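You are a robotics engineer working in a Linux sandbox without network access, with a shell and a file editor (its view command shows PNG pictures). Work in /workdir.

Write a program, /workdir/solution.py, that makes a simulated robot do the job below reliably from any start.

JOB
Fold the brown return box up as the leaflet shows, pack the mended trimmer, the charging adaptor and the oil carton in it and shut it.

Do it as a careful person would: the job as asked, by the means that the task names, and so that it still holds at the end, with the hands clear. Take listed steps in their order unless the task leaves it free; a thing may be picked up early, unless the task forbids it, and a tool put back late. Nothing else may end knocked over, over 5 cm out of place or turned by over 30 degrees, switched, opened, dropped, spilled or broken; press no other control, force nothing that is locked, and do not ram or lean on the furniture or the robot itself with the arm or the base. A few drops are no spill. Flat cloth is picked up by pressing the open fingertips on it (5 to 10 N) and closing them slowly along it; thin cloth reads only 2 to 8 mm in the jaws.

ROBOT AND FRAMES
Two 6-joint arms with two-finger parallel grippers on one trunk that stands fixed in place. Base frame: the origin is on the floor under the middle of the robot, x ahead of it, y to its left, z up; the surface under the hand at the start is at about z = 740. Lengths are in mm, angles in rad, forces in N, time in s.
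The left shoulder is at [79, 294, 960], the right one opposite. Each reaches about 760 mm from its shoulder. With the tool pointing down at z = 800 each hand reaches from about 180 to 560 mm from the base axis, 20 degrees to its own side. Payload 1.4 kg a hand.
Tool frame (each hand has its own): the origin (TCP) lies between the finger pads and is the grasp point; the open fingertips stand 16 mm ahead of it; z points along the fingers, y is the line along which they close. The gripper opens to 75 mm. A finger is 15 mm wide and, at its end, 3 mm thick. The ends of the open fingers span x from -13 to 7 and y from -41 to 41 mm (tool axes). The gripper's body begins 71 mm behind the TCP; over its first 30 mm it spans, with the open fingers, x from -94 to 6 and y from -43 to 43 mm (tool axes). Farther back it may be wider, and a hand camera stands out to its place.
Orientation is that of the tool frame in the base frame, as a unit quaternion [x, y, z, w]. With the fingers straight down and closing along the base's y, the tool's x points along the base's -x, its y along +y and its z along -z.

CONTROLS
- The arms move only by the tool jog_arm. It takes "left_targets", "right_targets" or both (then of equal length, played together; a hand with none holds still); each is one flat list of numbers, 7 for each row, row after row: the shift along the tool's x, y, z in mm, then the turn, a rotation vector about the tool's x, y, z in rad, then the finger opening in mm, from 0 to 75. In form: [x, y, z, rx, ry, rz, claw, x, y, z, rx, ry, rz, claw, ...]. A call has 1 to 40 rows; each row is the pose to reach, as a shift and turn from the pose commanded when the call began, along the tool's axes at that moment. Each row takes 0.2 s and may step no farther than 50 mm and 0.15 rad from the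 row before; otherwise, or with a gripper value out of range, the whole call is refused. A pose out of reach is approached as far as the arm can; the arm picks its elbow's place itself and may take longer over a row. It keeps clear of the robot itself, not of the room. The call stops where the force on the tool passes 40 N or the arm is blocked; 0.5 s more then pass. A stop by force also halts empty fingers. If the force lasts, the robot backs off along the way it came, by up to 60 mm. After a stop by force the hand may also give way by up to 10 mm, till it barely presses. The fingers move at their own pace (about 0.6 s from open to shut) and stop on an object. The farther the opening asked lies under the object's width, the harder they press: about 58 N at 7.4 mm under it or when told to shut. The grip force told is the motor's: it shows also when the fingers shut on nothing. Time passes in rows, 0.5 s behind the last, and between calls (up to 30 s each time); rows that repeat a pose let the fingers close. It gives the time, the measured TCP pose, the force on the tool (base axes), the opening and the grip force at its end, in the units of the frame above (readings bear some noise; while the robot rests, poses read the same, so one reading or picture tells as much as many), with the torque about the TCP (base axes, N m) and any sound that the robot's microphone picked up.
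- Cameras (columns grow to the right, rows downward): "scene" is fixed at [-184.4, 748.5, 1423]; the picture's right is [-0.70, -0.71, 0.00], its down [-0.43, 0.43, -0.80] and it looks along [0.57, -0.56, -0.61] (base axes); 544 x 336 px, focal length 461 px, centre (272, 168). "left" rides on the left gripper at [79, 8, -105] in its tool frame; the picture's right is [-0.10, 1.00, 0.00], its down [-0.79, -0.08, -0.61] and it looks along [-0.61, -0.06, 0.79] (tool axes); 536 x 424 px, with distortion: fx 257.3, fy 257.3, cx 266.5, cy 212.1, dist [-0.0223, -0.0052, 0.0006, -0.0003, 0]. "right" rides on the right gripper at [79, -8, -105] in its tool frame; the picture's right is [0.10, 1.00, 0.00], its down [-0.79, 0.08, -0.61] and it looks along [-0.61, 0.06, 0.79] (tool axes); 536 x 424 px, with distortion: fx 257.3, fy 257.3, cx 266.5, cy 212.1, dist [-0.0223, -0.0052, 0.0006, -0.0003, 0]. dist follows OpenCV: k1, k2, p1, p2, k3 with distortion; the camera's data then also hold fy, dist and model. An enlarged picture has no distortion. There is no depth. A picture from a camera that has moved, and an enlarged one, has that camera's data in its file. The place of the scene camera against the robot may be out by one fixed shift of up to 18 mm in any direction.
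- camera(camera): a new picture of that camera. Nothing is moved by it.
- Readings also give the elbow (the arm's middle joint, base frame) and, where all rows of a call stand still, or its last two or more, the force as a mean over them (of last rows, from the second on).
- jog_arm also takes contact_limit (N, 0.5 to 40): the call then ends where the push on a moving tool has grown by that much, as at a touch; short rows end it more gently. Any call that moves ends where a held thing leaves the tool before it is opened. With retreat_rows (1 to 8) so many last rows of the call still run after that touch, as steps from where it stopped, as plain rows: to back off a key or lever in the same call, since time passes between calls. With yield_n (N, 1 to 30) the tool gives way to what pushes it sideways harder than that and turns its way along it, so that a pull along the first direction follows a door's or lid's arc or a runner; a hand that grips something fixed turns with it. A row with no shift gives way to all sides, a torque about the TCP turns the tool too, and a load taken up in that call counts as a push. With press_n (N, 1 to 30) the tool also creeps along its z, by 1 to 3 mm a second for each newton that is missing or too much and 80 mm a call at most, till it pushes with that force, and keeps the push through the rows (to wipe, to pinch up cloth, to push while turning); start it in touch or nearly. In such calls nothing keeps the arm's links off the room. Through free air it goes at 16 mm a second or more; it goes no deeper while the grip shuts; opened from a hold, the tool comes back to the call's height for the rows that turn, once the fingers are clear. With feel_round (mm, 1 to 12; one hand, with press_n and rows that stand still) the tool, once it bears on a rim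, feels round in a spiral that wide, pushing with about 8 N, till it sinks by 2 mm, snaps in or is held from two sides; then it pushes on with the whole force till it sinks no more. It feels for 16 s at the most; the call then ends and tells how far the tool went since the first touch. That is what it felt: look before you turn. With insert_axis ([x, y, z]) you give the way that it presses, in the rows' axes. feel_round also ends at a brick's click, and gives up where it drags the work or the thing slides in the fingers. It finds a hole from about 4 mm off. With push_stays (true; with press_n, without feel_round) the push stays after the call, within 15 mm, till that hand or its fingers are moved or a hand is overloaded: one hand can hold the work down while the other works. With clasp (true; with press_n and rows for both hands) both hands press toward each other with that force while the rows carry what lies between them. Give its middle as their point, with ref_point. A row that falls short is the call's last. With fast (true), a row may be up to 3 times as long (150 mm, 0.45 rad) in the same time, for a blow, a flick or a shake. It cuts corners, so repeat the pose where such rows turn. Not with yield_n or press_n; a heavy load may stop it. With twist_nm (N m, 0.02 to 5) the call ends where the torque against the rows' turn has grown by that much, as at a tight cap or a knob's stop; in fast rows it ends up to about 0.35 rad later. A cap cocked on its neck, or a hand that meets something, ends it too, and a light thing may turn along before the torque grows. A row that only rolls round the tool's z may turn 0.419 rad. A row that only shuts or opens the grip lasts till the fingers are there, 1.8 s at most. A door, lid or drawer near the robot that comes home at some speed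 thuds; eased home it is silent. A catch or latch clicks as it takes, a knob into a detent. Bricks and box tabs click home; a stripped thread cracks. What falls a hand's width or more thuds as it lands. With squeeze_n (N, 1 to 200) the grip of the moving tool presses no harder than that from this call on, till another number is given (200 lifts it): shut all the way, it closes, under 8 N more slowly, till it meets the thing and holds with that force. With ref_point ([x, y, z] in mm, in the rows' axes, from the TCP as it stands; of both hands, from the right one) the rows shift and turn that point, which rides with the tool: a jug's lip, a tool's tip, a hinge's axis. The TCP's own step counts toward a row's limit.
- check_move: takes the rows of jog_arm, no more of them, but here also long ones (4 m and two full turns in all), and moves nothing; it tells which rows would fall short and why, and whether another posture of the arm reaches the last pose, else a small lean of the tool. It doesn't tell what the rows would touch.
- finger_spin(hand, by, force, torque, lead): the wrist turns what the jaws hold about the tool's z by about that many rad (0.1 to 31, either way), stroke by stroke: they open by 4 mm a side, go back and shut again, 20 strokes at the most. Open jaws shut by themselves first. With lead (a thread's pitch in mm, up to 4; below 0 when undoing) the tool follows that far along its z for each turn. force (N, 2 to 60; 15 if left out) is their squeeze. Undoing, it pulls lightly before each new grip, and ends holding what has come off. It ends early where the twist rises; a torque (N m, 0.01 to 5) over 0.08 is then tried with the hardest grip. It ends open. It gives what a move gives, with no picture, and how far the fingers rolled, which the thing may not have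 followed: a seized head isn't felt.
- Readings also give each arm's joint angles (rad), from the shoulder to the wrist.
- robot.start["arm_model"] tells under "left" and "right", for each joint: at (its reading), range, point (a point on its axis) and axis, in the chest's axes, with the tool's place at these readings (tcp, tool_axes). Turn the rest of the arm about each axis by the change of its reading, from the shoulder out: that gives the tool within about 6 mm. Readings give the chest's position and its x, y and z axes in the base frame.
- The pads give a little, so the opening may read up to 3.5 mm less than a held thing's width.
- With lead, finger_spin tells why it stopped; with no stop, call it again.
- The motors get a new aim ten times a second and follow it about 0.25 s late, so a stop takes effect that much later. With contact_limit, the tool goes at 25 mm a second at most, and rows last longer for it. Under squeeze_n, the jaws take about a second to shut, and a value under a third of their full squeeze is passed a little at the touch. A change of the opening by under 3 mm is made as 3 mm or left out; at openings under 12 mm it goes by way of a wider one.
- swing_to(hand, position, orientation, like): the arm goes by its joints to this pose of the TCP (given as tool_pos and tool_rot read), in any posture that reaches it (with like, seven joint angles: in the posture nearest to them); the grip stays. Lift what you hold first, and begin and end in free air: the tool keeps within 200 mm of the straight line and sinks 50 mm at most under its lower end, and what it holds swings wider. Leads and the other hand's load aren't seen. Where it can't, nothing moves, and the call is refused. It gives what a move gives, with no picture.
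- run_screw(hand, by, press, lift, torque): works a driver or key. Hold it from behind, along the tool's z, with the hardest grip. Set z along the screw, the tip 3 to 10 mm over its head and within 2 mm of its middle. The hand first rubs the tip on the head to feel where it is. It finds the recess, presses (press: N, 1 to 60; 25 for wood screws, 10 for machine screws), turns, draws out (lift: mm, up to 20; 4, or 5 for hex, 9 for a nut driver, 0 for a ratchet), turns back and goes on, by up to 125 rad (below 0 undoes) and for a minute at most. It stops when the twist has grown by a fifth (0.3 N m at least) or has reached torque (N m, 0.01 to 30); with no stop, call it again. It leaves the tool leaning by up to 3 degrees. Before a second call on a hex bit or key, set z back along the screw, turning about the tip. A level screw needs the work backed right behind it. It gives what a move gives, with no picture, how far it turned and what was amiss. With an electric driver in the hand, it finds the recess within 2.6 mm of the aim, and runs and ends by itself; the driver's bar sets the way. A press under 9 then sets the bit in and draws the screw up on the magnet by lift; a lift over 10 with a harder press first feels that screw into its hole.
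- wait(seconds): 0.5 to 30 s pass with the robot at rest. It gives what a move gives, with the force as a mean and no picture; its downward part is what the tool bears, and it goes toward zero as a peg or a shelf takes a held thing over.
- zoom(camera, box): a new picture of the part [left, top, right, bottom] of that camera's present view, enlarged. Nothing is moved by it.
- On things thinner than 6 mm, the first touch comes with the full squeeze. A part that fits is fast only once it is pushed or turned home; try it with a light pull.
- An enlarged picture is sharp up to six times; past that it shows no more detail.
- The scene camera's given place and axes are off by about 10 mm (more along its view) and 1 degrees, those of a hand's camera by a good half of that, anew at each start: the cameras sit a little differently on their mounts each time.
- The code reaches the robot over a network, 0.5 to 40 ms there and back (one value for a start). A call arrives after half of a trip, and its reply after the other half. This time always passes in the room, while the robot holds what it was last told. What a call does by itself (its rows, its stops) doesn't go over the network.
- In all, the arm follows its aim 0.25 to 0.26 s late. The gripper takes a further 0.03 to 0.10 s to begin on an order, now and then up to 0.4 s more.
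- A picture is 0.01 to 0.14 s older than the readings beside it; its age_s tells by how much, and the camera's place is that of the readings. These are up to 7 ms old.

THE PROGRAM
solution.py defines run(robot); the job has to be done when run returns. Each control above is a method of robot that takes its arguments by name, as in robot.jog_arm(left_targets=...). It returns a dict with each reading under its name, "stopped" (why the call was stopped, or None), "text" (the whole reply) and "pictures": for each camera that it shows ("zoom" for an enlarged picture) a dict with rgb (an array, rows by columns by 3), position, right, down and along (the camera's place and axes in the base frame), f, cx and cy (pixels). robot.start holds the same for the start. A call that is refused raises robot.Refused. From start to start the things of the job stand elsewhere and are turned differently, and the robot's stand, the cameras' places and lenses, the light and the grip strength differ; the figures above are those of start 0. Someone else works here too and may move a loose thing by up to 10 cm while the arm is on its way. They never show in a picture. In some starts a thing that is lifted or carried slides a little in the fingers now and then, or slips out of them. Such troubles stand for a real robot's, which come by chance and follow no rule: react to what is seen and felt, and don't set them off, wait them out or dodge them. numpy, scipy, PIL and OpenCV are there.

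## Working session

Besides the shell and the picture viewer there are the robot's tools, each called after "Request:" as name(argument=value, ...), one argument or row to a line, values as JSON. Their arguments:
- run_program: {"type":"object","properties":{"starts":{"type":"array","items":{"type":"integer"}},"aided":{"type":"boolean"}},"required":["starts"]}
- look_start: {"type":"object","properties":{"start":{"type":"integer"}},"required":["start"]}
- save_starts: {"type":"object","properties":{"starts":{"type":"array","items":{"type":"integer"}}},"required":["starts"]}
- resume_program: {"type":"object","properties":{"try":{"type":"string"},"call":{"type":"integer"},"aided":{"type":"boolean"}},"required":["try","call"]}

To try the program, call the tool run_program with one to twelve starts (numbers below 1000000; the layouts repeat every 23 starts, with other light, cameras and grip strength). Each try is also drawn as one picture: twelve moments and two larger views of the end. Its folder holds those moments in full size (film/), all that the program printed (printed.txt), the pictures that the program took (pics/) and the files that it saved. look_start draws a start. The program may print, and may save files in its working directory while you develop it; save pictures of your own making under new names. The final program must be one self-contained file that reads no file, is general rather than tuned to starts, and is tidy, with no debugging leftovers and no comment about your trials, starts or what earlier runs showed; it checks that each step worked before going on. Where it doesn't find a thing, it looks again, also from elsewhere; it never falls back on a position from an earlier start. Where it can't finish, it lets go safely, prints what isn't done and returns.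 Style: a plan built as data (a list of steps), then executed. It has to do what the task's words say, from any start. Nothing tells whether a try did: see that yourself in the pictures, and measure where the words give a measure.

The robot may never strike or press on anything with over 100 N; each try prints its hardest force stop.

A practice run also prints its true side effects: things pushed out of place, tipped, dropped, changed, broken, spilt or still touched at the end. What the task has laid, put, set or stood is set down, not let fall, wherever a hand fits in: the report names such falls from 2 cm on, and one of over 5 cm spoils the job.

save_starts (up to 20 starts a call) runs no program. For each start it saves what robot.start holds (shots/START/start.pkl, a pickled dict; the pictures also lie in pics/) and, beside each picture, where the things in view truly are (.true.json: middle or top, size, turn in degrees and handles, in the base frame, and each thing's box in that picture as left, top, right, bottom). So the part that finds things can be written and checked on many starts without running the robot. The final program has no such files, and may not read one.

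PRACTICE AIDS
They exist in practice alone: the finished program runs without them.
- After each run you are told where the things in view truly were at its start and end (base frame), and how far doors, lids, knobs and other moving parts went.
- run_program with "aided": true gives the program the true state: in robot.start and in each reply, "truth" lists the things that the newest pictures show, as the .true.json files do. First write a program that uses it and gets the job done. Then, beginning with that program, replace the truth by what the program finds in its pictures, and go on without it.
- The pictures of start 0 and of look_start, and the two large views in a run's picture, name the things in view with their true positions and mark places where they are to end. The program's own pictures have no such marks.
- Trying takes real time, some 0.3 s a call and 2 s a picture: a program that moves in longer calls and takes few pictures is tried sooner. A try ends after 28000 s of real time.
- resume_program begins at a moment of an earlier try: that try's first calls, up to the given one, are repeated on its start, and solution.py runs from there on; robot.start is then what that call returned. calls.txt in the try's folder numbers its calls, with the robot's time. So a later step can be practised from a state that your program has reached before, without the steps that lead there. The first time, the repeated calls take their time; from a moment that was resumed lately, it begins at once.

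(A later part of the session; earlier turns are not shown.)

```bash
cd /workdir; cat src/e_move.py
```

```text
SECTION('Holding and sliding the box')
HOME=np.array([412,135,0.])
WALL_PLACE=np.array([400,150,7.])
PACKING=np.array([412,105,4.])
def press_force(lean,most=17.):
    """The hardest push on the table that a hand leaning this much can make without sliding."""
    return min(most,6.8/sin(max(lean,1)))
def holds(points,press=15.,height=CARD+.4,yaws=range(-150,181,30)):
    """Options for holding the blank down at one of these points with the open fingertips."""
    options=[]
    for hand,(i,point),yaw,lean in product(HANDS,enumerate(points),yaws,(0,20,-20,36,-36)):
        at=(lowest(lean),0,16); way=Way(placed([*point,height],rz(yaw)@DOWN@ry(-lean),at),75,-UP*press_force(abs(lean),press),at)
        options.append(Option(hand,[way,way.raised(85)],i*.7+abs(lean)*.12,(point,yaw,lean)))
    return options
def hold_down(cell,hand,way):
    cell.go(hand,way.raised(8),step=30); cell.move(hand,way.raised(0),way,step=8,rest=1)
def let_up(cell,hand,way):
    cell.move(hand,way.raised(0),step=15); cell.go(hand,way.raised(85))
def near(a,b,mm,degrees):
    d=place_of(inv(a)@b); return np.hypot(*d[:2])<mm and abs(d[2])<degrees
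def partway(start,goal,part): return on_table(*place_of(start)*(1-part)+place_of(goal)*part)
def plan_slide(cell,goal,both):
    """The holds for drawing the box to the goal: one on the lid and one near the front, or a single one."""
    D=inv(cell.box())@goal; points=cell.obstacles()
    def drawn(options,*hands):
        ratings=[rating for hand in hands for rating in cell.ranked([o for o in options if o.hand==hand],points,40)]
        return [o._replace(ways=o.ways+[way._replace(T=D@way.T) for way in o.ways],cost=o.cost+max(6-room,0)) for room,_,o in ratings]
    if both:
        floor=[(0,-115),(-55,-115),(0,-35),(-45,-35),(0,0)][0 if cell.angles['front']<8 else 2:]; front=holds([(0,-83),(-40,-83)],9,55,(90,-90)) if cell.angles['top']>=85 else holds(floor,9)
        choice=cell.choose(drawn(front,'right'),drawn(holds([(0,230),(-40,230),(0,180)],9),'left'),NAMES,NAMES); return choice.spare,choice[:2]
    parked=[o for o in cell.parked() if cell.rate(o,np.r_[points,cell.supposing(place_of(goal)).obstacles()]).room>0]
    choice=cell.choose(drawn(holds([(0,50),(0,10),(-40,30)]*(not cell.packed)+[(0,175)],10),*HANDS),parked,NAMES); return choice.spare,choice[:2]
def draw(cell,grips,goal):
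    """Presses the fingertips on the card and draws it to the goal."""
    start=cell.box(); drawn,pushes={},{}
    for hand,way in grips.items(): hold_down(cell,hand,way)
    for hand,way in grips.items():
        drawn[hand]=way.moved(-cell.lag(hand,way)*(1,1,0)); pushes[hand]=capped((xf(inv(start)@goal,way.point())-way.point())*.2,2.)
    for part in (.4,.8,1,1,1):
        now=partway(start,goal,part); ways={hand:way._replace(T=inv(start)@now@way.T,force=way.force+pushes[hand]) for hand,way in drawn.items()}
        moved=cell.play({hand:[(cell.command(hand,way),75)] for hand,way in ways.items()},step=12,swivel=3,rest=1); lags={hand:cell.lag(hand,way)*(1,1,0) for hand,way in ways.items()}
        if not moved or part==1 and np.linalg.norm(list(lags.values()),axis=1).max()<4: break
        pushes={hand:capped(pushes[hand]+cell.strain(hand,way,lags[hand])*(1,1,0),6.) for hand,way in ways.items()}
    for rise in (0,85):
        ends={hand:way.moved(-lags[hand]).raised(rise) for hand,way in ways.items()}; cell.play({hand:[(cell.command(hand,way),75)] for hand,way in ends.items()},step=20+rise/4)
    cell.tracker.set_box(shifted(now,-start[:3,:3]@np.mean(list(lags.values()),0)),10,6)
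def slide(cell,goal):
    """Slides the box over the table. It takes both hands to turn it."""
    for _ in range(4):
        start=cell.box(); straight=pose(goal[:3,3],start[:3,:3]); plans=[]
        if near(start,goal,9,3): return
        stops=[(goal,1,True),(goal,.5,True)]+[(straight,part,False) for part in (1,.5,.25) if not near(start,straight,9/part,1)]
        for end,part,both in stops:
            stop=partway(start,end,part); plan=attempt(plan_slide,cell,stop,both) if both or can_slide(cell,stop,10) else None
            if plan: plans.append((*plan,stop))
            if plan and plan[0]>0: break
        if not plans: return
        _,options,stop=max(plans,key=lambda plan:plan[0]); grips={o.hand:o.ways[0] for o in options if o.grip}
        cell.travel({o.hand:o.ways[bool(o.grip)] for o in options}); cell.locate(options[0].hand)
        if near(cell.box(),start,20,6): draw(cell,grips,stop); cell.wait(.5); cell.locate(options[0].hand)
def clearance(cell,T):
    """The room between the box, if it lay at T, and the loose things and the leaflet."""
    card=xf(T,card_points(cell.angles,above=-9)); things=[item_points(name,spot) for name,spot in cell.items.items()]
    return min([cell.before_leaflet(card).min()+12]+[cdist(card[:,:2],points[:,:2]).min() for points in things])
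def can_slide(cell,goal,spare=22.):
    least=min(clearance(cell,cell.box())-1,14)
    if xf(goal,lattice((-76,76),(-80,80),[0]))[:,0].min()<cell.table_edge or xf(goal,220*EV)[0]<cell.table_edge+40 or clearance(cell,goal)<spare: return False
    return all(clearance(cell,partway(cell.box(),goal,part))>least for part in (.1,.25,.5,.75))
def attempt(plan,*arguments):
    try: return plan(*arguments)
    except Trouble: return None
def merit(choices): return min(min(c.spare,8)-c.work.cost-c.helper.cost for c in choices) if choices else -np.inf
def best_place(cell,plan,good,home):
    """The merit of the best place for the box that it can be slid to, and that place. Places near home come first."""
    now=place_of(cell.box()); home=np.r_[np.clip(home[0],cell.table_edge+100,np.inf),home[1:]]; scale=np.array([1,1.5,.3])
    places=home+lattice(range(-120,121,20),range(-90,91,30),range(-24,33,8)); tried=[]; best=(-np.inf,None)
    order=np.linalg.norm((places-home)/scale,axis=1)+.25*np.linalg.norm((places-now)/scale,axis=1)
    for place in places[np.argsort(order)]:
        if len(tried)>=30 or best[0]>=good+3-len(tried)/4: break
        if any(np.linalg.norm((place-other)/scale)<15+1.2*len(tried) for other in tried) or not can_slide(cell,on_table(*place)): continue
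        tried.append(place); value=merit(attempt(plan,cell.supposing(place)))
        if value>best[0]: best=value,on_table(*place)
    return best
def arrange(cell,plan,good=-4.,home=HOME):
    """Makes a plan, after sliding the box and clearing things away if the arms have too little room."""
    for turn in range(5):
        choices=attempt(plan,cell)
        if merit(choices)>=good-2*turn: break
        value,goal=best_place(cell,plan,good,home); in_way=max(cell.items,key=lambda name:cell.items[name][1,3],default=None)
        if max(value,merit(choices))<good-3 and in_way and cell.items[in_way][1,3]>-190:
            bare=cell.supposing(place_of(cell.box())); bare.items={}
            if best_place(bare,plan,good,home)[0]>max(value,merit(choices))+3:
                set_aside(cell,in_way); continue
        if value<merit(choices)+2 or goal is None: break
        slide(cell,goal)
    else: choices=attempt(plan,cell)
    if not choices: raise Trouble('the arms find no room for it')
    return choices
SECTION('Carrying the things')
def grasps(cell,name,goals):
    """Options for taking a thing by its sides and setting it down at one of the (pose in the box frame, cost) goals."""
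    T=inv(cell.box())@cell.items[name]; options=[]
    for hand,flip,tilt,roll,(goal,cost) in product(HANDS,(0,180),range(-42,43,7),(0,9,-9,18,-18),goals):
        G=pose([0,0,5+16*cos(tilt)],rz(flip)@DOWN@ry(tilt)); width=ITEMS[name].size[1]
        pick=Way(T@shifted(about(12*UP,rx(roll))@G,UP*30*sin(abs(roll))),width+30); put=Way(goal@G,width+10)
        options.append(Option(hand,[pick,put,pick.raised(80),put.raised(80)],abs(tilt)*.2+abs(roll)*.8+cost,(goal,flip,tilt,roll)))
    return options
def plan_carry(cell,name,goals):
    options=grasps(cell,name,goals); points=cell.obstacles([name]); picks={}
    for option in options:
        key=option.hand,option.grip[1:]
        if key not in picks: picks[key]=cell.rate(option._replace(ways=option.ways[::2]),points).room>-8
    return [cell.choose([o for o in options if picks[o.hand,o.grip[1:]]],skip=[name])]
def holding(cell,hand,name):
    _,width,height=ITEMS[name].size; return min(width,height)-5<cell.width(hand)<width+4
def take(cell,name,choice):
    """Goes to a thing, aims anew and grips it. False if it has moved so far that a new plan is needed."""
    hand,(pick,_,over,_)=choice.work[:2]; planned=cell.items[name]; grip=inv(planned)@cell.box()@pick.T
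    cell.travel({hand:over.opened(75),OTHER[hand]:choice.helper.ways[0]})
    for height in (80,38):
        T,quality=cell.spot(cell.view(hand),cell.camera(hand),name)
        if quality<FOUND-.15:
            find(cell,name); return False
        T=T@pose([0,0,0],rz(180*(abs(place_of(inv(planned)@T)[2])>90))); cell.items[name]=T
        if not near(planned,T,25,12): return False
        pick=pick._replace(T=inv(cell.box())@T@grip); offset=cell.settle(hand,pick.raised(38).opened(75),1.5)
    pick=pick.moved(offset); cell.move(hand,pick.raised(36),pick,step=10,rest=1)
    if cell.lag(hand,pick.moved(-offset))[2]>-8: cell.move(hand,pick.opened(0),rest=6,squeeze_n=24)
    if holding(cell,hand,name): return True
    cell.back_off(hand); find(cell,name); return False
def carry(cell,name,choice,height):
    """Takes a thing to its goal at this height and sets it down. False if it did not get there."""
    if not take(cell,name,choice): return False
    hand=choice.work.hand; goal=choice.work.grip[0]; put=choice.work.ways[1].opened(0); lifted=Way(inv(cell.box())@cell.true(hand),0).raised(height)
    start=cell.items.pop(name)
    try:
        cell.move(hand,lifted,step=15,rest=1)
        if holding(cell,hand,name): cell.travel({hand:put.raised(height)},step=25)
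        if holding(cell,hand,name): cell.look(hand)
        if holding(cell,hand,name): put=put.moved(cell.settle(hand,put.raised(height),1.5))
        arrived=holding(cell,hand,name)
        if arrived: cell.move(hand,put.raised(6),step=12); cell.move(hand,put.raised(-2),step=4,rest=2)
    except Trouble:
        arrived=False
        if holding(cell,hand,name): cell.move(hand,lifted,lifted.raised(-height-2),step=12,rest=2)
    below=cell.true(hand)[:3,3]; cell.items[name]=cell.box()@goal if arrived else on_table(*below[:2],place_of(start)[2])
    if arrived: cell.move(hand,put.raised(-1).opened(choice.work.ways[1].width),rest=3); cell.go(hand,choice.work.ways[3],step=20)
    else: cell.back_off(hand)
    T,quality=cell.spot(cell.view(hand),cell.camera(hand),name)
    if quality>FOUND-.15: cell.items[name]=T
    elif not arrived: find(cell,name)
    return arrived
def set_aside(cell,name):
    """Puts a thing on a free part of the table that is out of the box's way and within easy reach."""
    for _ in range(4):
        others=np.r_[cell.things([name]),xf(cell.box(),card_points(cell.angles,above=-9))]; goals=[]; now=cell.items[name]
        for x,y,yaw in product(range(290,541,50),(-220,-280,-340),(0,35,-35,70,-70)):
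            T=on_table(x,y,place_of(now)[2]+yaw); points=item_points(name,T); room=cdist(points[:,:2],others[:,:2]).min()
            if room>35 and cell.bears(points-[20,30,0]).all() and cell.before_leaflet(points).min()>20:
                goals.append((inv(cell.box())@T,max(60-room,0)*.2+np.linalg.norm((T-now)[:3,3])*.01+abs(x-420)*.015+abs(yaw)*.01))
        choice,=plan_carry(cell,name,sorted(goals,key=lambda goal:goal[1])[:24])
        if carry(cell,name,choice,38): return
    raise Trouble('the %s cannot be moved'%name)
def in_box(cell,name):
    points=item_corners(name,inv(cell.box())@cell.items[name]); return (np.abs(points[:,:2])<(104,88)).all()
def pack(cell,name):
    """Lays a thing in its place in the box."""
    goals=[(pose([ITEMS[name].slot,2,CARD],rz(yaw)),0.) for yaw in (90,-90)]
    def plan(cell): return plan_carry(cell,name,goals)
    if name in cell.packed: return
    if name not in cell.items: find(cell,name)
    for _ in range(6):
        if in_box(cell,name):
            cell.packed[name]=shifted(inv(cell.box())@cell.items.pop(name),UP*CARD); return
        if merit(attempt(plan,cell))<-8 and best_place(cell,plan,-4,PACKING)[0]<-8: set_aside(cell,name)
        choice,=arrange(cell,plan,-6,PACKING); carry(cell,name,choice,72)
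    raise Trouble('the %s is not in the box'%name)
```

```bash
cd /workdir; cat src/f_fold.py
```

```text
SECTION('Creasing a panel')
SOFT,KEEP=10.5,.645
def peak_for(rest):
    """How far a crease has to be bent so that it springs back to this angle."""
    return rest/KEEP+SOFT
Crease=namedtuple('Crease','point out reach spots highest')
CREASES={'far':Crease(101.5*EU,EU,51.5,(0,30,-30,60,-60),83),'near':Crease(-101.5*EU,-EU,51.5,(0,30,-30,60,-60),83),
    'front':Crease(-86.7*EV,-EV,59.,(-15,15,0),60),'inner':Crease(-144.4*EV,-EV,48.8,(0,20,-20),60),'flap':Crease(301*EV,EV,42.3,(0,30,-30,60,-60),90),
    'far wing':Crease(97.5*EU,EU,42.5,(225,205,250),106),'near wing':Crease(-97.5*EU,-EU,42.5,(225,205,250),106)}
def on_crease(crease,along): return crease.point+np.abs(np.cross(UP,crease.out))*along
def pinch_way(crease,grip,roll,width,inset,height=CARD+.4,press=None):
    """The jaws across a crease, the inner fingertip inset from it, the tool rolled in."""
    along,side,tilt,_=grip; R=frame(crease.out*sin(roll)-UP*cos(roll),side*crease.out)@ry(-tilt); at=(lowest(tilt),-side*width/2,16)
    return Way(placed(on_crease(crease,along)-crease.out*inset+UP*height,R,at),width,None if press is None else -UP*press,at)
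def plan_pinch(cell,name):
    crease=CREASES[name]; options=[]
    for hand,along,side,tilt,most in product(HANDS,crease.spots,(1,-1),(0,12,-12,24,-24,34,-34),(44,35,28)):
        grip=(along,side,tilt,most); press=press_force(most)
        poses=[(most,4,0,3,press),(most,crease.reach,-4,3,press),(-2.5,crease.reach+15,9,3,17),(-2.5,75,15,75)]+[(30,40,48,3,13),(0,75,40,3,13)]*(name not in ('front','inner','flap'))
        options.append(Option(hand,[pinch_way(crease,grip,*p) for p in poses],abs(tilt)*.4+crease.spots.index(along)*.5+(44-most)*.9,grip))
    return [cell.choose(options,skip=family(name))]
class Pinch:
    """One hand astride a crease whose inner panel lies on the table."""
    def __init__(self,cell,name):
        self.cell,self.name,self.crease=cell,name,CREASES[name]; choice,=arrange(cell,lambda cell:plan_pinch(cell,name))
        self.option,self.spare=choice.work,choice.spare; self.hand,self.grip=choice.work.hand,choice.work.grip; self.tilt,self.most=self.grip[2:]
        cell.travel({self.hand:self.way(0,75,15,75),OTHER[self.hand]:choice.helper.ways[0]}); self.measure(self.angle()-30,self.angle()+30)
    def way(self,*arguments,**options): return pinch_way(self.crease,self.grip,*arguments,**options)
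    def angle(self): return self.cell.angles[self.name]
    def measure(self,low,high): self.cell.locate(self.hand,{self.name:(max(low,-2),min(high,self.crease.highest))})
    def has_room(self): return self.cell.rate(self.option,self.cell.obstacles(family(self.name))).room>min(self.spare-3,-3)
    def dip(self,width,more=0.):
        """The roll at which the outer fingertip is on the table while the inner one is on the card."""
        return -(np.degrees(CARD/width)+more)/cos(self.tilt)
    def press(self,roll,most=17.): return press_force(np.degrees(np.arccos(cos(roll)*cos(self.tilt*.8))),most)
    def land(self,width,inset,dip,press=17.):
        cell,hand=self.cell,self.hand; clear=inset-14*(self.name=='front')
        cell.go(hand,self.way(dip,width,clear,65)); cell.go(hand,self.way(dip,width,clear,14),rest=1); before=cell.box(); cell.look(hand)
        if not near(before,cell.box(),14,5): raise Trouble('the box has moved')
        offset=cell.settle(hand,self.way(dip,width,inset,11),axes=(1,1,0))
        cell.move(hand,self.way(dip,width,inset).moved(offset),self.way(dip,width,inset,press=press).moved(offset),step=8,rest=1)
    def take_edge(self):
        """Pinches the flat panel between its crease and its edge. Returns how far past the crease the inner fingertip stands."""
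        cell,hand,reach=self.cell,self.hand,self.crease.reach
        for more in (.4,-.5,1.5,2.8):
            dip=self.dip(reach,more); self.land(reach+15,9,self.dip(reach+15,more),12)
            cell.move(hand,self.way(dip,reach+7,8,press=12),self.way(dip,reach-1.5,0,press=12),rest=4,squeeze_n=18)
            pressed=self.way(dip,reach-1,0,press=self.press(0,23)); cell.move(hand,pressed.opened(reach-1.5),rest=1); cell.move(hand,pressed.opened(reach-8),rest=4,squeeze_n=12)
            if cell.width(hand)>reach-4.5: return max(reach-.5-cell.width(hand),0)
            cell.move(hand,self.way(0,reach-6,0,press=6).opened(reach-4),self.way(0,reach-6,0,14),self.way(0,reach+15,9,20),step=14)
        raise Trouble('the %s panel slips from the fingers'%self.name)
    def take_raised(self,inset):
        """Pinches a panel that stands up a little; if it slides into the jaws, they clamp it. Returns the inset."""
        cell,hand=self.cell,self.hand; span=self.crease.reach*cos(self.angle())+inset; self.land(span+12,inset+1.5,self.dip(span))
        cell.move(hand,self.way(self.dip(span),span-1,inset,press=17).opened(0),rest=7,squeeze_n=11)
        if cell.width(hand)>=span-8 or self.angle()<=25: return inset
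        cell.move(hand,self.way(0,CARD,1.3,press=8).opened(0),rest=7,squeeze_n=55); return 1.3
    def roll_up(self):
        """Bends the panel up by rolling the hand over the crease."""
        cell,hand=self.cell,self.hand; start=self.angle(); rolls=np.arange(self.most,0,-2.5)[::-1]
        if start<9: out,inset,jaws,most=self.take_edge(),0.,self.crease.reach-10,23
        else: out,inset,jaws,most=0.,self.take_raised(np.interp(start,(12,32),(-1,1.5))),0.,17
        width=cell.width(hand)
        def roll(rolls,**options):
            ways=[self.way(r,width,inset-out*cos(r),CARD+.4+out*sin(r),self.press(r,most)*(1 if width>8 else .5)).opened(jaws) for r in rolls]
            return cell.move(hand,*ways,swivel=4.6,slips=0,**options) and cell.width(hand)>jaws+1
        if roll(rolls[rolls<24]) and roll(rolls[rolls>=24],squeeze_n=10) if start<9 else roll(rolls): cell.wait(3)
        width=cell.width(hand); wide=min(max(self.crease.reach+10,width+8),75); inset=max(inset,0)
        back=[self.way(self.most*(1-k),width+4+k*(wide-width-4),inset,press=8) for k in np.linspace(0,1,8)]
        if cell.reply['stopped'] or not cell.move(hand,*back,self.way(0,wide,inset,9),step=14,swivel=7): cell.back_off(hand)
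        cell.go(hand,self.way(0,75,15,75),rest=1); self.measure(start-8,start+55)
    def over(self,angle,inset):
        """The outer fingertip on the panel at this angle, the inner one holding the blank down."""
        most=min(self.most,38.); r=inset*(.62 if most>33 else .53)
        if angle<=92+most:
            roll=np.interp(angle,(85,85+most),(0,most)); width=inset*cos(roll)+self.crease.reach*cos(angle-roll)+CARD/2
        else:
            roll=min(np.degrees(np.arctan2(r*sin(angle)-CARD/2*(cos(angle)+1),inset+r*cos(angle)+CARD/2*sin(angle))),most)
            width=(inset*sin(angle)+CARD/2*(1+cos(angle)))/sin(angle-roll)
        return self.way(roll,min(width,75),inset,press=.9*self.press(roll,15))
    def press_over(self,peak):
        """Bends a standing panel over by shutting the jaws on it. False if they could not span it for the whole bend."""
        cell,hand,reach,start=self.cell,self.hand,self.crease.reach,self.angle(); inset=min(reach+7,69-max(reach*cos(start),0))
        ways=[self.over(angle,inset) for angle in np.arange(peak if inset>=reach else min(peak,132),start-4,-4.)[::-1]]; self.land(75,inset,self.dip(75))
        if cell.move(hand,*ways,step=7,swivel=4.6,rest=2,squeeze_n=25): cell.wait(4)
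        if cell.reply['stopped'] or not cell.move(hand,*ways[::-1],self.way(0,75,inset,8),step=9,swivel=5.7): cell.back_off(hand)
        cell.go(hand,self.way(0,75,inset,65),self.way(0,75,inset+5 if peak<150 else 10,75),rest=1); self.measure(start-8,start+55); return inset>=reach
def fold_up(cell,name,least,wanted=0.,peak=0.):
    """Creases a panel till it stands at the wanted angle or, if none is given, at the least."""
    pinch=None; weak=0
    for _ in range(12):
        if not (pinch and pinch.has_room()): pinch=Pinch(cell,name)
        before=pinch.angle()
        if before>=max(wanted-3,least) or weak>=2: break
        if before<min(50,least) or not wanted: pinch.roll_up()
        else:
            if pinch.press_over(peak): peak=min(peak+max(wanted-pinch.angle(),0)/KEEP*.8,173)
            weak+=pinch.angle()<before+2
    if cell.angles[name]<least: raise Trouble('the %s panel does not stay up'%name)
def fold_sides(cell):
    """Stands both sides up, first the one that is easier to reach."""
    for name in sorted(('far','near'),key=lambda name:-merit(attempt(plan_pinch,cell,name))):
        if cell.angles[name]<74: fold_up(cell,name,68,79,141)
SECTION('The ears')
def finger_edges(sign):
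    d=np.arange(0,46,3.); return np.concatenate([np.c_[x+0*d,sign*y+0*d,-d] for x in (7,-4-.75*d) for y in (0,3+.15*d)])
def ear_way(ear,grip,angle):
    """The inner finger behind the ear at this angle, the outer one backing the side wall."""
    side,tilt,roll,lean=grip; su,sv=np.sign(PANELS[ear].outline.mean(0)); eu,ev=su*EU,sv*EV; R=frame(eu*sin(roll)-UP*cos(roll),side*eu)@ry(tilt)
    radial,normal=ev*cos(angle)-eu*sin(angle),eu*cos(angle)+ev*sin(angle); back=101.5+CARD/2+np.interp(angle,(100,125),(lean+8,2)); width=30.
    for _ in range(3):
        z=19-width/2*sin(roll)
        inner,outer=[p[p[:,2]+at<max(47,at+4)] for p,at in ((finger_edges(-side)@R.T,z),(finger_edges(side)@R.T,z+width*sin(roll)))]
        lead=inner[(inner@(normal+ev*(angle<20))).argmin()]
        tip=eu*(101.5+np.interp(angle,(0,35,60,100),(lean,-6,-6,0)))+ev*83.2+radial*(44-lead@radial)+normal*(CARD/2-(inner@normal).min())+UP*z
        width=float(np.clip((back-(outer@eu).min()-tip@eu)/cos(roll),0,75))
    at=(0,-side*width/2,16); force=-np.interp(angle,(0,15,145),(0,1,3.6))*normal*[np.interp(angle,(100,125),(1,0)),1,1]
    return Way(placed(tip,R,at),width,force,at)
def plan_ear(cell,ear):
    wall=PANELS[ear].parent; su,sv=np.sign(PANELS[ear].outline.mean(0)); options=[]
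    for hand,side,tilt,roll in product(HANDS,(1,-1),(0,12,-12,24,-24,34,-34),(0,10,-10,20)):
        grip=(side,tilt,roll,48*cos(cell.angles[wall])); ways=[ear_way(ear,grip,angle) for angle in (-14,80,145)]
        edges=finger_edges(1)@ways[0].T[:3,:3].T; ahead=-sv*edges[:,1]; slant=ahead[edges[:,2]<25].max()-ahead[::16].max()
        options.append(Option(hand,ways+[ways[0].raised(55)],slant*1.2+abs(tilt)*.04+abs(roll)*.7,grip))
    spots=[(u,v) for v in ((-30,-115,-165) if sv>0 else (30,115,190,-165)) for u in (0,-su*40)]
    return [cell.choose(options,holds(spots),skip=(ear,wall))]
def fold_ear(cell,ear,wanted=86.):
    """Turns an ear in while the other hand holds the blank down."""
    if cell.angles[ear]>wanted-7: return
    (work,helper,_),=arrange(cell,lambda cell:plan_ear(cell,ear)); hand,grip=work.hand,work.grip; hold,above=helper.ways
    out=np.sign(PANELS[ear].outline.mean(0))[0]*EU; peak=peak_for(wanted); planned=cell.box()
    def measure(): cell.locate(hand,{ear:(-6,120)})
    cell.travel({hand:work.ways[-1],helper.hand:above}); cell.locate(helper.hand)
    if not near(planned,cell.box(),20,6): raise Trouble('the box has moved')
    hold_down(cell,helper.hand,hold); measure()
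    for _ in range(3):
        if cell.angles[ear]>wanted-7: break
        start=cell.angles[ear]-14; first=ear_way(ear,grip,start).raised(0); cell.go(hand,first.raised(55))
        cell.move(hand,first.moved(cell.settle(hand,first.raised(40),2)),step=15); ways=[ear_way(ear,grip,angle) for angle in np.arange(peak,start,-9)[::-1]]
        if not cell.move(hand,*ways,step=10,rest=22,squeeze_n=60): raise Trouble('the hand is blocked at the %s'%ear)
        wide=Way(shifted(ways[-1].T,out*(6-(75-ways[-1].width)/2)),75); cell.move(hand,wide,step=5,rest=2); cell.go(hand,wide.raised(60),step=20,rest=1); measure()
        if cell.angles[ear]>55: peak=min(peak+(wanted-cell.angles[ear])/KEEP*.8,168)
    let_up(cell,helper.hand,hold)
    if cell.angles[ear]<wanted-12: raise Trouble('the %s does not stay in'%ear)
SECTION('The front wall')
WEDGE=np.array([(x,k*np.interp(d,(0,28,42),(3,7.5,13.2)),16-d) for d in range(0,31) for x in (7,-4-.75*d) for k in (1,-1)])
HEM=('front','top','inner','near front ear','far front ear')
FLOOR=[(0,25),(0,45),(-30,35),(30,35),(0,60)]
def towards(degrees): return np.array([cos(degrees),sin(degrees)])
def sweep_ways(grip,start,peak=158.):
    """The shut fingers carry the inner wall's edge up, then push its face over."""
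    along,R=grip; crease=CREASES['inner']; plane=np.array([crease.out,UP]); P=WEDGE@R.T@plane.T; low=(P[:4,1]+.05*P[:4,0]).argmin(); P=P-P[low]
    def hinge(d): return 57.7*towards(np.interp(d,(14,40,85,115,145),(0,6,8,8,0)))+[-57.7,CARD/2]
    def corner(d): return hinge(d)+crease.reach*towards(d)+CARD/2*towards(d-90)
    def way(p,force=None): return Way(placed(on_crease(crease,along)+p@plane,R,WEDGE[low]),0.,None if force is None else force@plane,WEDGE[low])
    def tip(d):
        normal=towards(d-90); p=corner(d)-[sunk[:,0].min(),depth]
        return p if depth<4 or d<60 or ((p+P[:4]-hinge(d))@normal).min()>CARD/2 else corner(d)-depth*towards(d)-sunk[(sunk@normal).argmin()]
    depth=min(corner(start)[1],13.); sunk=P[P[:,1]<depth+1.4]; clear=np.array([max(corner(start)[0]-P[:56,0].min(),tip(start)[0])+7,tip(start)[1]])
    ways=[way(np.array([clear[0],max(60,corner(start)[1]+25)])),way(clear+[0,7]),way(clear,np.array([0,-2.*(depth<4)]))]
    for d in np.linspace(start,peak,int((peak-start)/13)+2):
        squeeze=5 if depth<4 else np.interp(d,(40,80),(3,0)); ways.append(way(tip(d),towards(d+90)*np.interp(d-start,(0,15,120),(-1.5*(depth<4),1,3))-towards(d)*squeeze))
    return ways
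def plan_sweep(cell):
    options=[]
    for hand,along,yaw,lean,tilt in product(HANDS,(0,20,-20),(90,-90,0,45,-45),(0,10,-10,18),(0,14,-14,28,-28)):
        grip=(along,rx(lean)@ry(-tilt)@rz(yaw-90)@DOWN); ways=sweep_ways(grip,15)
        options.append(Option(hand,[ways[i] for i in (3,-1,len(ways)//2+1,0)],abs(tilt)*.15+abs(lean-10)*.2+(yaw%90)*.1+abs(along)*.05,grip))
    return [cell.choose(options,holds(FLOOR),skip=('inner',))]
def crease_inner_wall(cell):
    """Creases the inner wall square to the front wall while that still lies flat."""
    if cell.angles['inner']>=83: return
    if cell.angles['inner']<10.5: arrange(cell,lambda cell:plan_wall(cell.supposing(place_of(cell.box()),inner=90)),2,WALL_PLACE); fold_up(cell,'inner',10.5)
    (work,helper,_),=arrange(cell,plan_sweep); hand=work.hand; hold,above=helper.ways; start=cell.angles['inner']; over=work.ways[-1].raised(20).opened(75)
    cell.travel({hand:over,helper.hand:above}); cell.locate(helper.hand); hold_down(cell,helper.hand,hold); cell.locate(hand,{'inner':(start-6,start+6)})
    for peak in (158,168):
        ways=sweep_ways(work.grip,cell.angles['inner'],peak); cell.go(hand,ways[0],rest=2,squeeze_n=55)
        cell.follow(hand,ways[2:],cell.follow(hand,ways[1:2],within=1.5),step=10); cell.wait(4); free=ways[-1].raised(0)
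        cell.move(hand,free.moved([0,-15,25]),free.moved([0,-45,55]),over.opened(0),step=15); cell.go(hand,over,rest=3); cell.locate(hand,{'inner':(0,110)})
        if cell.angles['inner']>=83: break
    let_up(cell,helper.hand,hold)
    if cell.angles['inner']<76: raise Trouble('the inner wall does not stay up')
def astride(grip,point,lean,width=0.,finger=1):
    """The jaws across the front wall, the rear (1) or front (-1) fingertip at (v, z), the tool leaning to the front."""
    u,side,tilt=grip; R=frame(EV*sin(lean)-UP*cos(lean),side*EV)@ry(-tilt); at=(lowest(tilt),finger*side*width/2,16)
    return Way(placed([u,*point],R,at),width,None,at)
def rim_point(front,top): return 51*towards(180-front)+6.7*towards(180-front-top)+[-86.7,CARD/2]
def scoop_ways(grip,start,lean=42.):
    """The front finger gets under the front wall and stands it up, the rear one passing over the inner wall."""
    def tip(front):
        face=max(front,90-lean); depth=np.interp(front,(25,62),(12,24))
        return np.maximum(rim_point(front,0)-depth*towards(180-face)+CARD/2*towards(270-face),[-999,3])
    first=np.maximum(tip(start)+[-13,-4],[-999,3]); points=[first+65*towards(90+lean/2),first]+[tip(front) for front in np.linspace(start,82,int((82-start)/15)+2)]
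    return [astride(grip,point,lean,75,-1) for point in points]+[astride(grip,tip(84),lean-2,62,-1)]
def roll_ways(grip):
    """The rear finger rolls the inner wall down over the ears, the front one backing the front wall."""
    ways=[]
    for d in range(0,76,15):
        p=rim_point(90,np.interp(d,(0,75),(8,30)))+41*towards(-d)+CARD/2*towards(90-d); roll=np.interp(d,(0,30,60,75),(31,14,3,0))
        ways.append(astride(grip,p,roll,(p[0]+88.5)/cos(roll)).pushing(np.interp(d,(0,45),(0,1))*np.array([0,1.,-6])))
    return ways
def pinch_rim(grip): return astride(grip,(-78.5,20),0,10.)
def rim_way(grip,height,press=None):
    """The shut fingertips on the rim of the double wall."""
    u,yaw,lean=grip; return Way(placed([u,-80.5,height],ry(lean)@rz(yaw)@DOWN),0.,None if press is None else -UP*press)
def plan_wall(cell):
    strokes,rims=[],[]
    for u,tilt in product((-55,-45,-35),(12,18,24,29,34)):
        grip=(u,1,tilt); ways=scoop_ways(grip,max(cell.angles['front'],22)); pressed=[way.pushing(np.array([0,4.,-10])) for way in roll_ways(grip)[2::3]]
        strokes.append(Option('right',ways[:2]+ways[-1:]+pressed,abs(tilt-24)*.1+abs(u+55)*.05,grip))
    for u,yaw,lean in product((60,80),range(-165,181,15),(0,10)):
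        grip=(u,yaw,lean); rims.append(Option('left',[rim_way(grip,50,32),rim_way(grip,62),rim_way(grip,120).opened(75)],lean*.3+2*abs(cos(yaw)),grip))
    ratings=cell.ranked(strokes,cell.obstacles(HEM),24); ends=[r.option._replace(ways=[r.option.ways[-1].pushing(None),pinch_rim(r.option.grip)],cost=r.option.cost+max(8-r.room,0)) for r in ratings]
    lock=cell.choose(ends,rims,HEM,HEM); stroke=[r.option for r in ratings if r.option.grip==lock.work.grip]
    return [cell.choose(stroke,holds(FLOOR),skip=HEM),lock._replace(work=stroke[0])]
def lock_front_wall(cell):
    """Stands the front wall up, rolls the inner wall down over the ears and presses its tabs home."""
    if cell.angles['top']>=85: return
    (work,helper,_),lock=arrange(cell,plan_wall,-1,WALL_PLACE); hand,other,grip,rim=work.hand,helper.hand,work.grip,lock.helper.grip; hold,above=helper.ways
    cell.travel({hand:work.ways[0].raised(20),other:above}); cell.locate(other); hold_down(cell,other,hold); cell.locate(hand)
    scoop,roll,last=scoop_ways(grip,cell.angles['front']),roll_ways(grip),pinch_rim(grip); cell.go(hand,scoop[0]); cell.angles['front']=max(cell.angles['front'],50)
    push=cell.follow(hand,scoop[1:]+roll[:2],most=8,within=4,step=10,swivel=4.6,squeeze_n=55)
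    if cell.lag(hand,roll[1])[2]<-10: raise Trouble('the inner wall does not give')
    push=cell.follow(hand,roll[2:],push,most=9,within=9,step=10,swivel=4.6)+roll[-1].force; cell.move(hand,last.opened(3).pushing(push*.5),rest=5)
    if not (6<cell.width(hand)<13 and cell.lag(hand,last)[2]>-20): raise Trouble('the inner wall does not roll down')
    cell.follow(hand,[last],push*(.5,0,.5),most=8); folds=dict(cell.angles); cell.angles.update(front=90,top=54,inner=124,near=88,far=88,**dict.fromkeys(HEM[3:],90)); cell.clicks=0
    try:
        let_up(cell,other,hold); cell.travel({other:rim_way(rim,120).opened(75)}); cell.look(other); cell.go(other,rim_way(rim,100),rest=2,squeeze_n=55)
        push=cell.follow(other,[rim_way(rim,66)],within=1.)*(1,1,0)
        for force in (6,12,17,22,26,29,32,35):
            way=rim_way(rim,57.5-force*.12,force); cell.move(other,way.pushing(way.force+push),step=5,rest=6)
            if cell.clicks>=2 or cell.lag(other,way)[2]>22: break
        cell.move(other,rim_way(rim,62),step=8); cell.go(other,rim_way(rim,120).opened(75),rim_way(rim,150).opened(75).moved(70*EV)); cell.move(hand,last.opened(30),rest=2); cell.go(hand,last.opened(30).raised(80))
    finally: cell.angles.update(front=50,top=10,inner=100,near=folds['near'],far=folds['far'])
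    if cell.clicks: cell.angles.update(front=90,top=88,inner=92,near=89,far=89)
    cell.locate(other,{'front':(30,94)})
    if cell.clicks<2 or cell.angles['front']<80:
        cell.angles['top']=10; raise Trouble('the tabs have not clicked home')
```

```bash
cd /workdir; cat src/g_lid.py src/h_run.py
```

```text
SECTION('The lid')
LID=('lid','flap','near wing','far wing')
PUSH=[(12,0),(22,5),(38,10),(56,14),(74,17),(87,22),(86,34),(85,46),(87,57)]
def lid_pose(back,lid): return panel_poses({'back':back,'lid':lid})['lid']
def wing_way(grip,total,width=0.):
    """The jaws on a wing, with the lid raised by this angle."""
    su,side,v,last=grip; lean=min(total,last); L=lid_pose(total*.62,total*.38)
    R=frame(EV*sin(lean)-UP*cos(lean)+su*.14*EU*cos(total-lean),side*unit(EU+su*.14*L[:3,2])); return Way(pose(xf(L,[su*93.5,v,23]),R),width)
def push_way(grip,back,lid,off=0.):
    """The shut fingers behind the lid's far edge."""
    u,yaw,first,tilt=grip; total=back+lid; lean=np.interp(total,(70,130),(first,34)); R=rx(-lean)@rz(yaw)@DOWN@ry(-tilt)
    corner=xf(lid_pose(back,lid),[u,301,-CARD/2]); depth=min(np.interp(total,(100,146),(45,96)),corner[2]-6)
    face=rx(max(total,99-lean)); at=WEDGE[(WEDGE[:4]@R.T@face@UP).argmax()]
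    return Way(placed(corner-face@(EV*depth+UP*off),R,at),0.,None,at)
def corner_way(grip,lean,width):
    """The front fingertip on the lid, which stands ajar, and the rear one behind the back wall."""
    u,yaw,_,tilt=grip; return astride((u,1 if yaw==0 else -1,tilt),xf(lid_pose(90,57),[u,204.6,-CARD/2])[1:],-lean,width,-1)
def fork_way(grip,ajar,flap):
    """The front fingertip on the flap's face, the rear one over the lid."""
    P=panel_poses({'back':90,'lid':90-ajar,'flap':flap})['flap']; return astride(grip,xf(P,[0,329,-CARD/2])[1:],max(52-ajar,30),38.,-1)
def press_way(grip,ajar,lean=24,width=62):
    """The rear fingertip on the lid, near its front edge."""
    return astride(grip,xf(lid_pose(90,90-ajar),[0,275,-CARD/2])[1:],lean,width)
def rim_holds(cell):
    """Options for holding the box by its front rim, clear of the lid as that comes over."""
    points=np.concatenate([xf(cell.box(),card_points({**cell.angles,'back':88,'lid':lid},HEM+('near','far'))) for lid in (35,45,55,62)]); options=[]
    for hand,u,side,lean,tilt in product(HANDS,(-30,-55,0),(1,-1),(34,27,20),(0,12,-12,24,-24)):
        way=astride((u,side,tilt),(-83,55),lean).pushing(np.array([0,4.,-15]))
        options.append(Option(hand,[way,way.raised(60)],abs(tilt)*.2+abs(lean-27)*.3+abs(u+30)*.05,(u,side,tilt,lean)))
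    return [rating.option for rating in cell.ranked(options,points,30)]
def plan_lid(cell):
    lifts,pushes,forks=[],[],[]; back,lid=max(cell.angles['back'],17),cell.angles['lid']; skip=LID[1:]+HEM+tuple(ITEMS)
    for hand,su,side,v,last in product(HANDS,(1,-1),(1,-1),(235,220),(48,40,32)):
        grip=(su,side,v,last); first=wing_way(grip,0,40)
        lifts.append(Option(hand,[first,wing_way(grip,last),wing_way(grip,last+20),first.raised(60)],(48-last)*.5+(235-v)*.1,grip))
    if cell.angles['back']>10: lifts=cell.parked()
    lift=cell.choose(lifts,rim_holds(cell),skip,skip); hand,other=lift.work.hand,lift.helper.hand
    for u,yaw,first,tilt in product((0,30,-30),(0,180),(48,42,36),(0,12,-12,24,-24)):
        grip=(u,yaw,first,tilt); start=push_way(grip,back,lid,25)
        pushes.append(Option(hand,[corner_way(grip,40,75),start.moved(25*EV).raised(110),start.moved(25*EV),push_way(grip,56,14),push_way(grip,86,20)],(48-first)*.5+abs(u)*.1+abs(tilt)*.3,grip))
    for grip in product((0,25,-25),(1,-1),(0,12,-12,24,-24)):
        forks.append(Option(other,[fork_way(grip,33,40).raised(20),fork_way(grip,22,104),fork_way(grip,12,101),press_way(grip,0).pushing(-12*UP)],abs(grip[0])*.15+abs(grip[2])*.3,grip))
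    ratings=cell.ranked(pushes,cell.obstacles(LID+('back',)),20); corners=[r.option._replace(ways=r.option.ways[:1],cost=r.option.cost+max(4-r.room,0)) for r in ratings]
    return [lift,cell.choose(corners,forks,NAMES+list(ITEMS),NAMES+list(ITEMS))]
def hold_rim(cell,option):
    """Presses the shut fingertips on the front rim. Returns where they stand."""
    hand,hold=option.hand,option.ways[0]; cell.go(hand,hold.raised(30),rest=2,squeeze_n=50); free=hold.raised(0).moved(cell.settle(hand,hold.raised(8),axes=(1,1,0)))
    cell.move(hand,free,free.pushing(-8*UP),free.pushing(hold.force),step=6,rest=1); return free
def lift_lid(cell,hand,grip):
    """Swings the lid up by a wing, so that it stays off the table."""
    cell.locate(hand); first=wing_way(grip,0,40); first=first.moved(cell.settle(hand,first.raised(45))); top=grip[-1]+20
    cell.move(hand,first,step=12,rest=1); cell.move(hand,first.opened(0),rest=6,squeeze_n=14)
    if not .8<cell.width(hand)<8: raise Trouble('the wing is not in the fingers')
    ways=[wing_way(grip,total).pushing(rx(total)@UP*np.interp(total,(0,15,90),(0,1,2.2))) for total in np.arange(5,top+1,5)]
    cell.angles['back']=17; last=wing_way(grip,22,40)
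    if not (cell.move(hand,*ways,step=15,rest=10) and cell.width(hand)>.8 and cell.move(hand,*[way.raised(0) for way in ways[:3:-1]],step=15,rest=1)): raise Trouble('the wing slips from the fingers')
    cell.move(hand,last,rest=3); cell.go(hand,Way(last.T@pose([0,0,-60]),75),step=15,rest=1); cell.locate(hand,{'back':(0,40),'lid':(-8,14)})
    if cell.angles['back']<9: raise Trouble('the lid does not stay up')
def push_lid(cell,hand,grip):
    """Pushes the lid over till it stands ajar, and backs the back wall."""
    back,lid=cell.angles['back'],cell.angles['lid']; start=push_way(grip,back,lid).moved(50*EV)
    cell.travel({hand:start.raised(110)}); cell.go(hand,start,start.moved(-35*EV),step=20,squeeze_n=50)
    push=cell.follow(hand,[push_way(grip,*folds) for folds in PUSH if sum(folds)>back+lid+3],most=8,within=6,step=12)
    cell.follow(hand,[corner_way(grip,28,0),corner_way(grip,28,75),corner_way(grip,40,75)],push*.5,most=4,within=3,step=12); cell.angles.update(back=89,lid=57)
def tuck(cell,hand,grip,hold):
    """Guides the flap in behind the front wall and presses the lid down."""
    above=fork_way(grip,33,40).raised(20); flap=cell.angles['flap']; cell.move(hand,hold,step=15)
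    cell.go(hand,hold.raised(8),hold.moved([0,-70,10]),above.moved(-95*EV),above,rest=1); cell.look(hand,{'lid':(30,80)})
    if cell.angles['lid']<45: raise Trouble('the lid does not come over')
    push=cell.follow(hand,[fork_way(grip,33,flap-20)],most=4,within=3,step=12)
    push=cell.follow(hand,[fork_way(grip,*folds) for folds in ((29,flap),(26,90),(22,108),(17,108),(12,104))],push,most=8,within=3,step=8,squeeze_n=40)
    cell.follow(hand,[press_way(grip,11,32,42),press_way(grip,10)],push*.5,most=8,within=4,step=12)
    cell.follow(hand,[press_way(grip,5).pushing(-5*UP),press_way(grip,-.5).pushing(-6*UP)],most=10,within=1.5,step=6)
def shut_lid(cell):
    """Shuts the lid with its wings and its flap inside the box."""
    lift,shut=arrange(cell,plan_lid,-6) if cell.angles['back']<=10 else plan_lid(cell); hand,other=lift.work.hand,lift.helper.hand; corner,fork=shut.work.grip,shut.helper.grip
    cell.travel({hand:lift.work.ways[-1],other:lift.helper.ways[1].opened(75)}); cell.locate(other); hold=hold_rim(cell,lift.helper)
    if cell.angles['back']<=10: lift_lid(cell,hand,lift.work.grip)
    push_lid(cell,hand,corner); away=corner_way(corner,40,75); free=press_way(fork,0)
    try: tuck(cell,other,fork,hold)
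    finally:
        cell.move(hand,away.moved(20*EV),away.moved([0,60,60])); now=Way(inv(cell.box())@cell.true(other),cell.opening[other])
        cell.move(other,now,now.moved([0,-10,20]),step=6); cell.move(other,free.moved([0,-130,90]).opened(75),rest=1); cell.wait(3)
        cell.angles.update(back=88,lid=90); cell.locate(other,{'lid':(10,100),'back':(30,94)})
    if cell.angles['back']+cell.angles['lid']<174: raise Trouble('the lid does not stay shut')
SECTION('The job')
Step=namedtuple('Step','words action arguments')
PLAN=[Step('find the blank and the things to pack',survey,()),
    Step('fold both sides up',fold_sides,()),
    *[Step('turn the %s in'%ear,fold_ear,(ear,)) for ear in ('far back ear','near back ear','far front ear','near front ear')],
    Step('crease the inner wall',crease_inner_wall,()),
    Step('crease the front wall',fold_up,('front',13)),
    Step('fold the front wall up and over the ears',lock_front_wall,()),
    *[Step('fold the %s up'%wing,fold_up,(wing,84,92,168)) for wing in ('far wing','near wing')],
    Step('fold the flap up',fold_up,('flap',52)),
    *[Step('pack the %s'%name,pack,(name,)) for name in ('oil carton','trimmer','adaptor')],
    Step('shut the lid',shut_lid,())]
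def stand_clear(cell):
    """Lets go and takes both hands away from the box."""
    for hand in HANDS:
        if cell.true(hand)[2,3]<TABLE+110: cell.back_off(hand)
    attempt(cell.travel,{hand:Way(inv(cell.box())@PARK[hand][0],75) for hand in HANDS})
def perform(cell,step,tries=4):
    """Does a step, going on from the box's present state after any trouble. False if it cannot be done."""
    for _ in range(tries):
        try:
            step.action(cell,*step.arguments); return True
        except (Trouble,cell.robot.Refused) as trouble:
            print('Trouble while trying to %s: %s.'%(step.words,trouble)); stand_clear(cell); attempt(cell.locate,'left')
    return False
def run(robot):
    cell=Cell(robot); left=list(PLAN)
    while left and perform(cell,left[0]): left.pop(0)
    stand_clear(cell); print('Not done: %s.'%'; '.join(step.words for step in left) if left else 'The box is packed and shut.')
```

```bash
cd /workdir; cat tmp/ed.py; cat tmp/w3.py; python3 tmp/w3.py 069_13:164,165,167; sed -n 48,72p src/b_see.py | cut -c1-260
```

```text
import sys
def sub(f,a,b):
    s=open('/workdir/'+f).read(); assert s.count(a)==1,(f,s.count(a),a[:60]); open('/workdir/'+f,'w').write(s.replace(a,b))
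def between(f,a,z,b):
    """replace from a up to (not including) z"""
    s=open('/workdir/'+f).read(); assert s.count(a)==1,(f,s.count(a),a[:60]); i=s.index(a); j=s.index(z,i+1) if z else len(s); open('/workdir/'+f,'w').write(s[:i]+b+s[j:])
import sys; sys.path.insert(0,'.')
from tl import *
def item_tile(r):
    c=cell_of(r); hand='right' if 'right' in r['file'] else 'left'; v=c.view(hand); T,q=c.spot(v,r['camera'],r['item']); im=np.clip(c.pic['rgb']*150./np.percentile(v.light,85),0,255).astype(np.uint8)
    cs,_=cv2.findContours(v.mask,cv2.RETR_LIST,cv2.CHAIN_APPROX_NONE); cv2.drawContours(im,cs,-1,(80,80,255),1); t=r['true']
    for X,col in ((T,(0,255,255)),(t and on_table(*t['centre'][:2],t['yaw']),(255,0,0))):
        if X is not None: cv2.polylines(im,[cv2.convexHull(v.project(xf(inv(r['camera']),item_corners(r['item'],X))).astype(np.int32))],True,col,1)
    cv2.putText(im,'#%d %.2f'%(r['pic'],q),(4,14),0,.5,(255,255,0)); return im
if __name__=='__main__':
    tiles=[]
    for a in sys.argv[1:]:
        run,ps=a.split(':'); R={r['pic']:r for r in records(glob.glob('runs/'+run.replace('_','_start'))[0]) if 'item' in r}
        tiles+=[item_tile(R[int(p)]) for p in ps.split(',')]
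    sheet(tiles)
        step=cv2.filter2D(profile,-1,kernel[None].astype(np.float32))[:,8:-8]; size=np.abs(step)
        strength=np.where(np.reshape(either,(-1,1)),size,step)/(cv2.dilate(np.abs(profile),np.ones((1,13),np.uint8))[:,8:-8]+4)
        d=np.arange(-radius,radius+.1,.5); rows=np.arange(len(pixels)); i=(strength*np.exp(-(d/radius)**2/2.42)).argmax(1); found=(i>0)&(i<len(d)-1); i=np.clip(i,1,len(d)-2)
        for _ in range(2): i=np.clip(i-1+np.argmax([size[rows,i+j] for j in (-1,0,1)],0),1,len(d)-2)
        a,b,c=[size[rows,i+j] for j in (-1,0,1)]
        return d[i]+.5*np.clip((a-c)/np.minimum(2*(a-2*b+c),-1e-6),-.5,.5),np.where(found&(strength[rows,i]>.1),strength[rows,i],0)
def solve(residuals,x,mean,prior,weights,scale):
    """Robust Gauss-Newton with a Gaussian prior: the estimate, its residuals and its covariance."""
    information=np.linalg.inv(prior)
    for _ in range(3):
        r=residuals(x); J=np.stack([(residuals(x+e)-r)/.02 for e in np.eye(len(x))*.02],1); w=weights/(1+(r/scale)**2)**2
        H=J.T@(J*w[:,None])+information; x=x-np.linalg.solve(H,J.T@(w*r)+information@(x-mean))
    return x,residuals(x),np.linalg.inv(H)
FINGER=np.array([(7,0,16),(-4,0,16),(7,3,16),(-4,3,16),(7,7.5,-12),(-28,7.5,-16),(-28,0,-16),(7,0,-66),(9,26,-66),(-58,0,-48),(-58,26,-50),(-58,0,-66)])
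PALM=np.array([(x,y,z) for x in (-94,9) for y in (-52,52) for z in (-50 if x<0 else -64,-101)])
TIP_LINES=[((6.5,2.3,14.5),(6.5,6.2,-8),9),((6.5,7.4,-12.5),(6.5,13.2,-26),4),((6.5,.3,15.9),(6.5,1.9,15.9),3),((4.5,-.3,16.3),(-3.5,-.3,16.3),4),((-6,-.3,14.6),(-16,-.3,3),5)]
def hand_hulls(width): return [(FINGER+EV*width/2)*[1,s,1] for s in (-1,1)]+[PALM]
def fit_mount(view,mount):
    """The camera's pose on the tool from the outline of the open fingertips, and the share of that outline that fits."""
    points=np.concatenate([np.linspace(a,b,n) for a,b,n in TIP_LINES])+38.2*EV; lines=np.array([unit(np.subtract(b,a)) for a,b,n in TIP_LINES for _ in range(n)])
    side=np.repeat([-1,1],len(points)); flip=np.c_[side**2,side,side**2]; points,lines=np.r_[points,points]*flip,np.r_[lines,lines]*flip
    def outline(x):
        T=inv(mount@untwist(x)); p=view.project(xf(T,points)); n=unit(view.project(xf(T,points+lines))-p)[:,::-1]*[1,-1]
        return p,n*np.sign(((p-view.project(xf(T,flip*[2,40.5,-8])))*n).sum(1))[:,None]
    def residuals(x): return ((view.project(xf(inv(mount@untwist(x)),points))-found)*n).sum(1)
```

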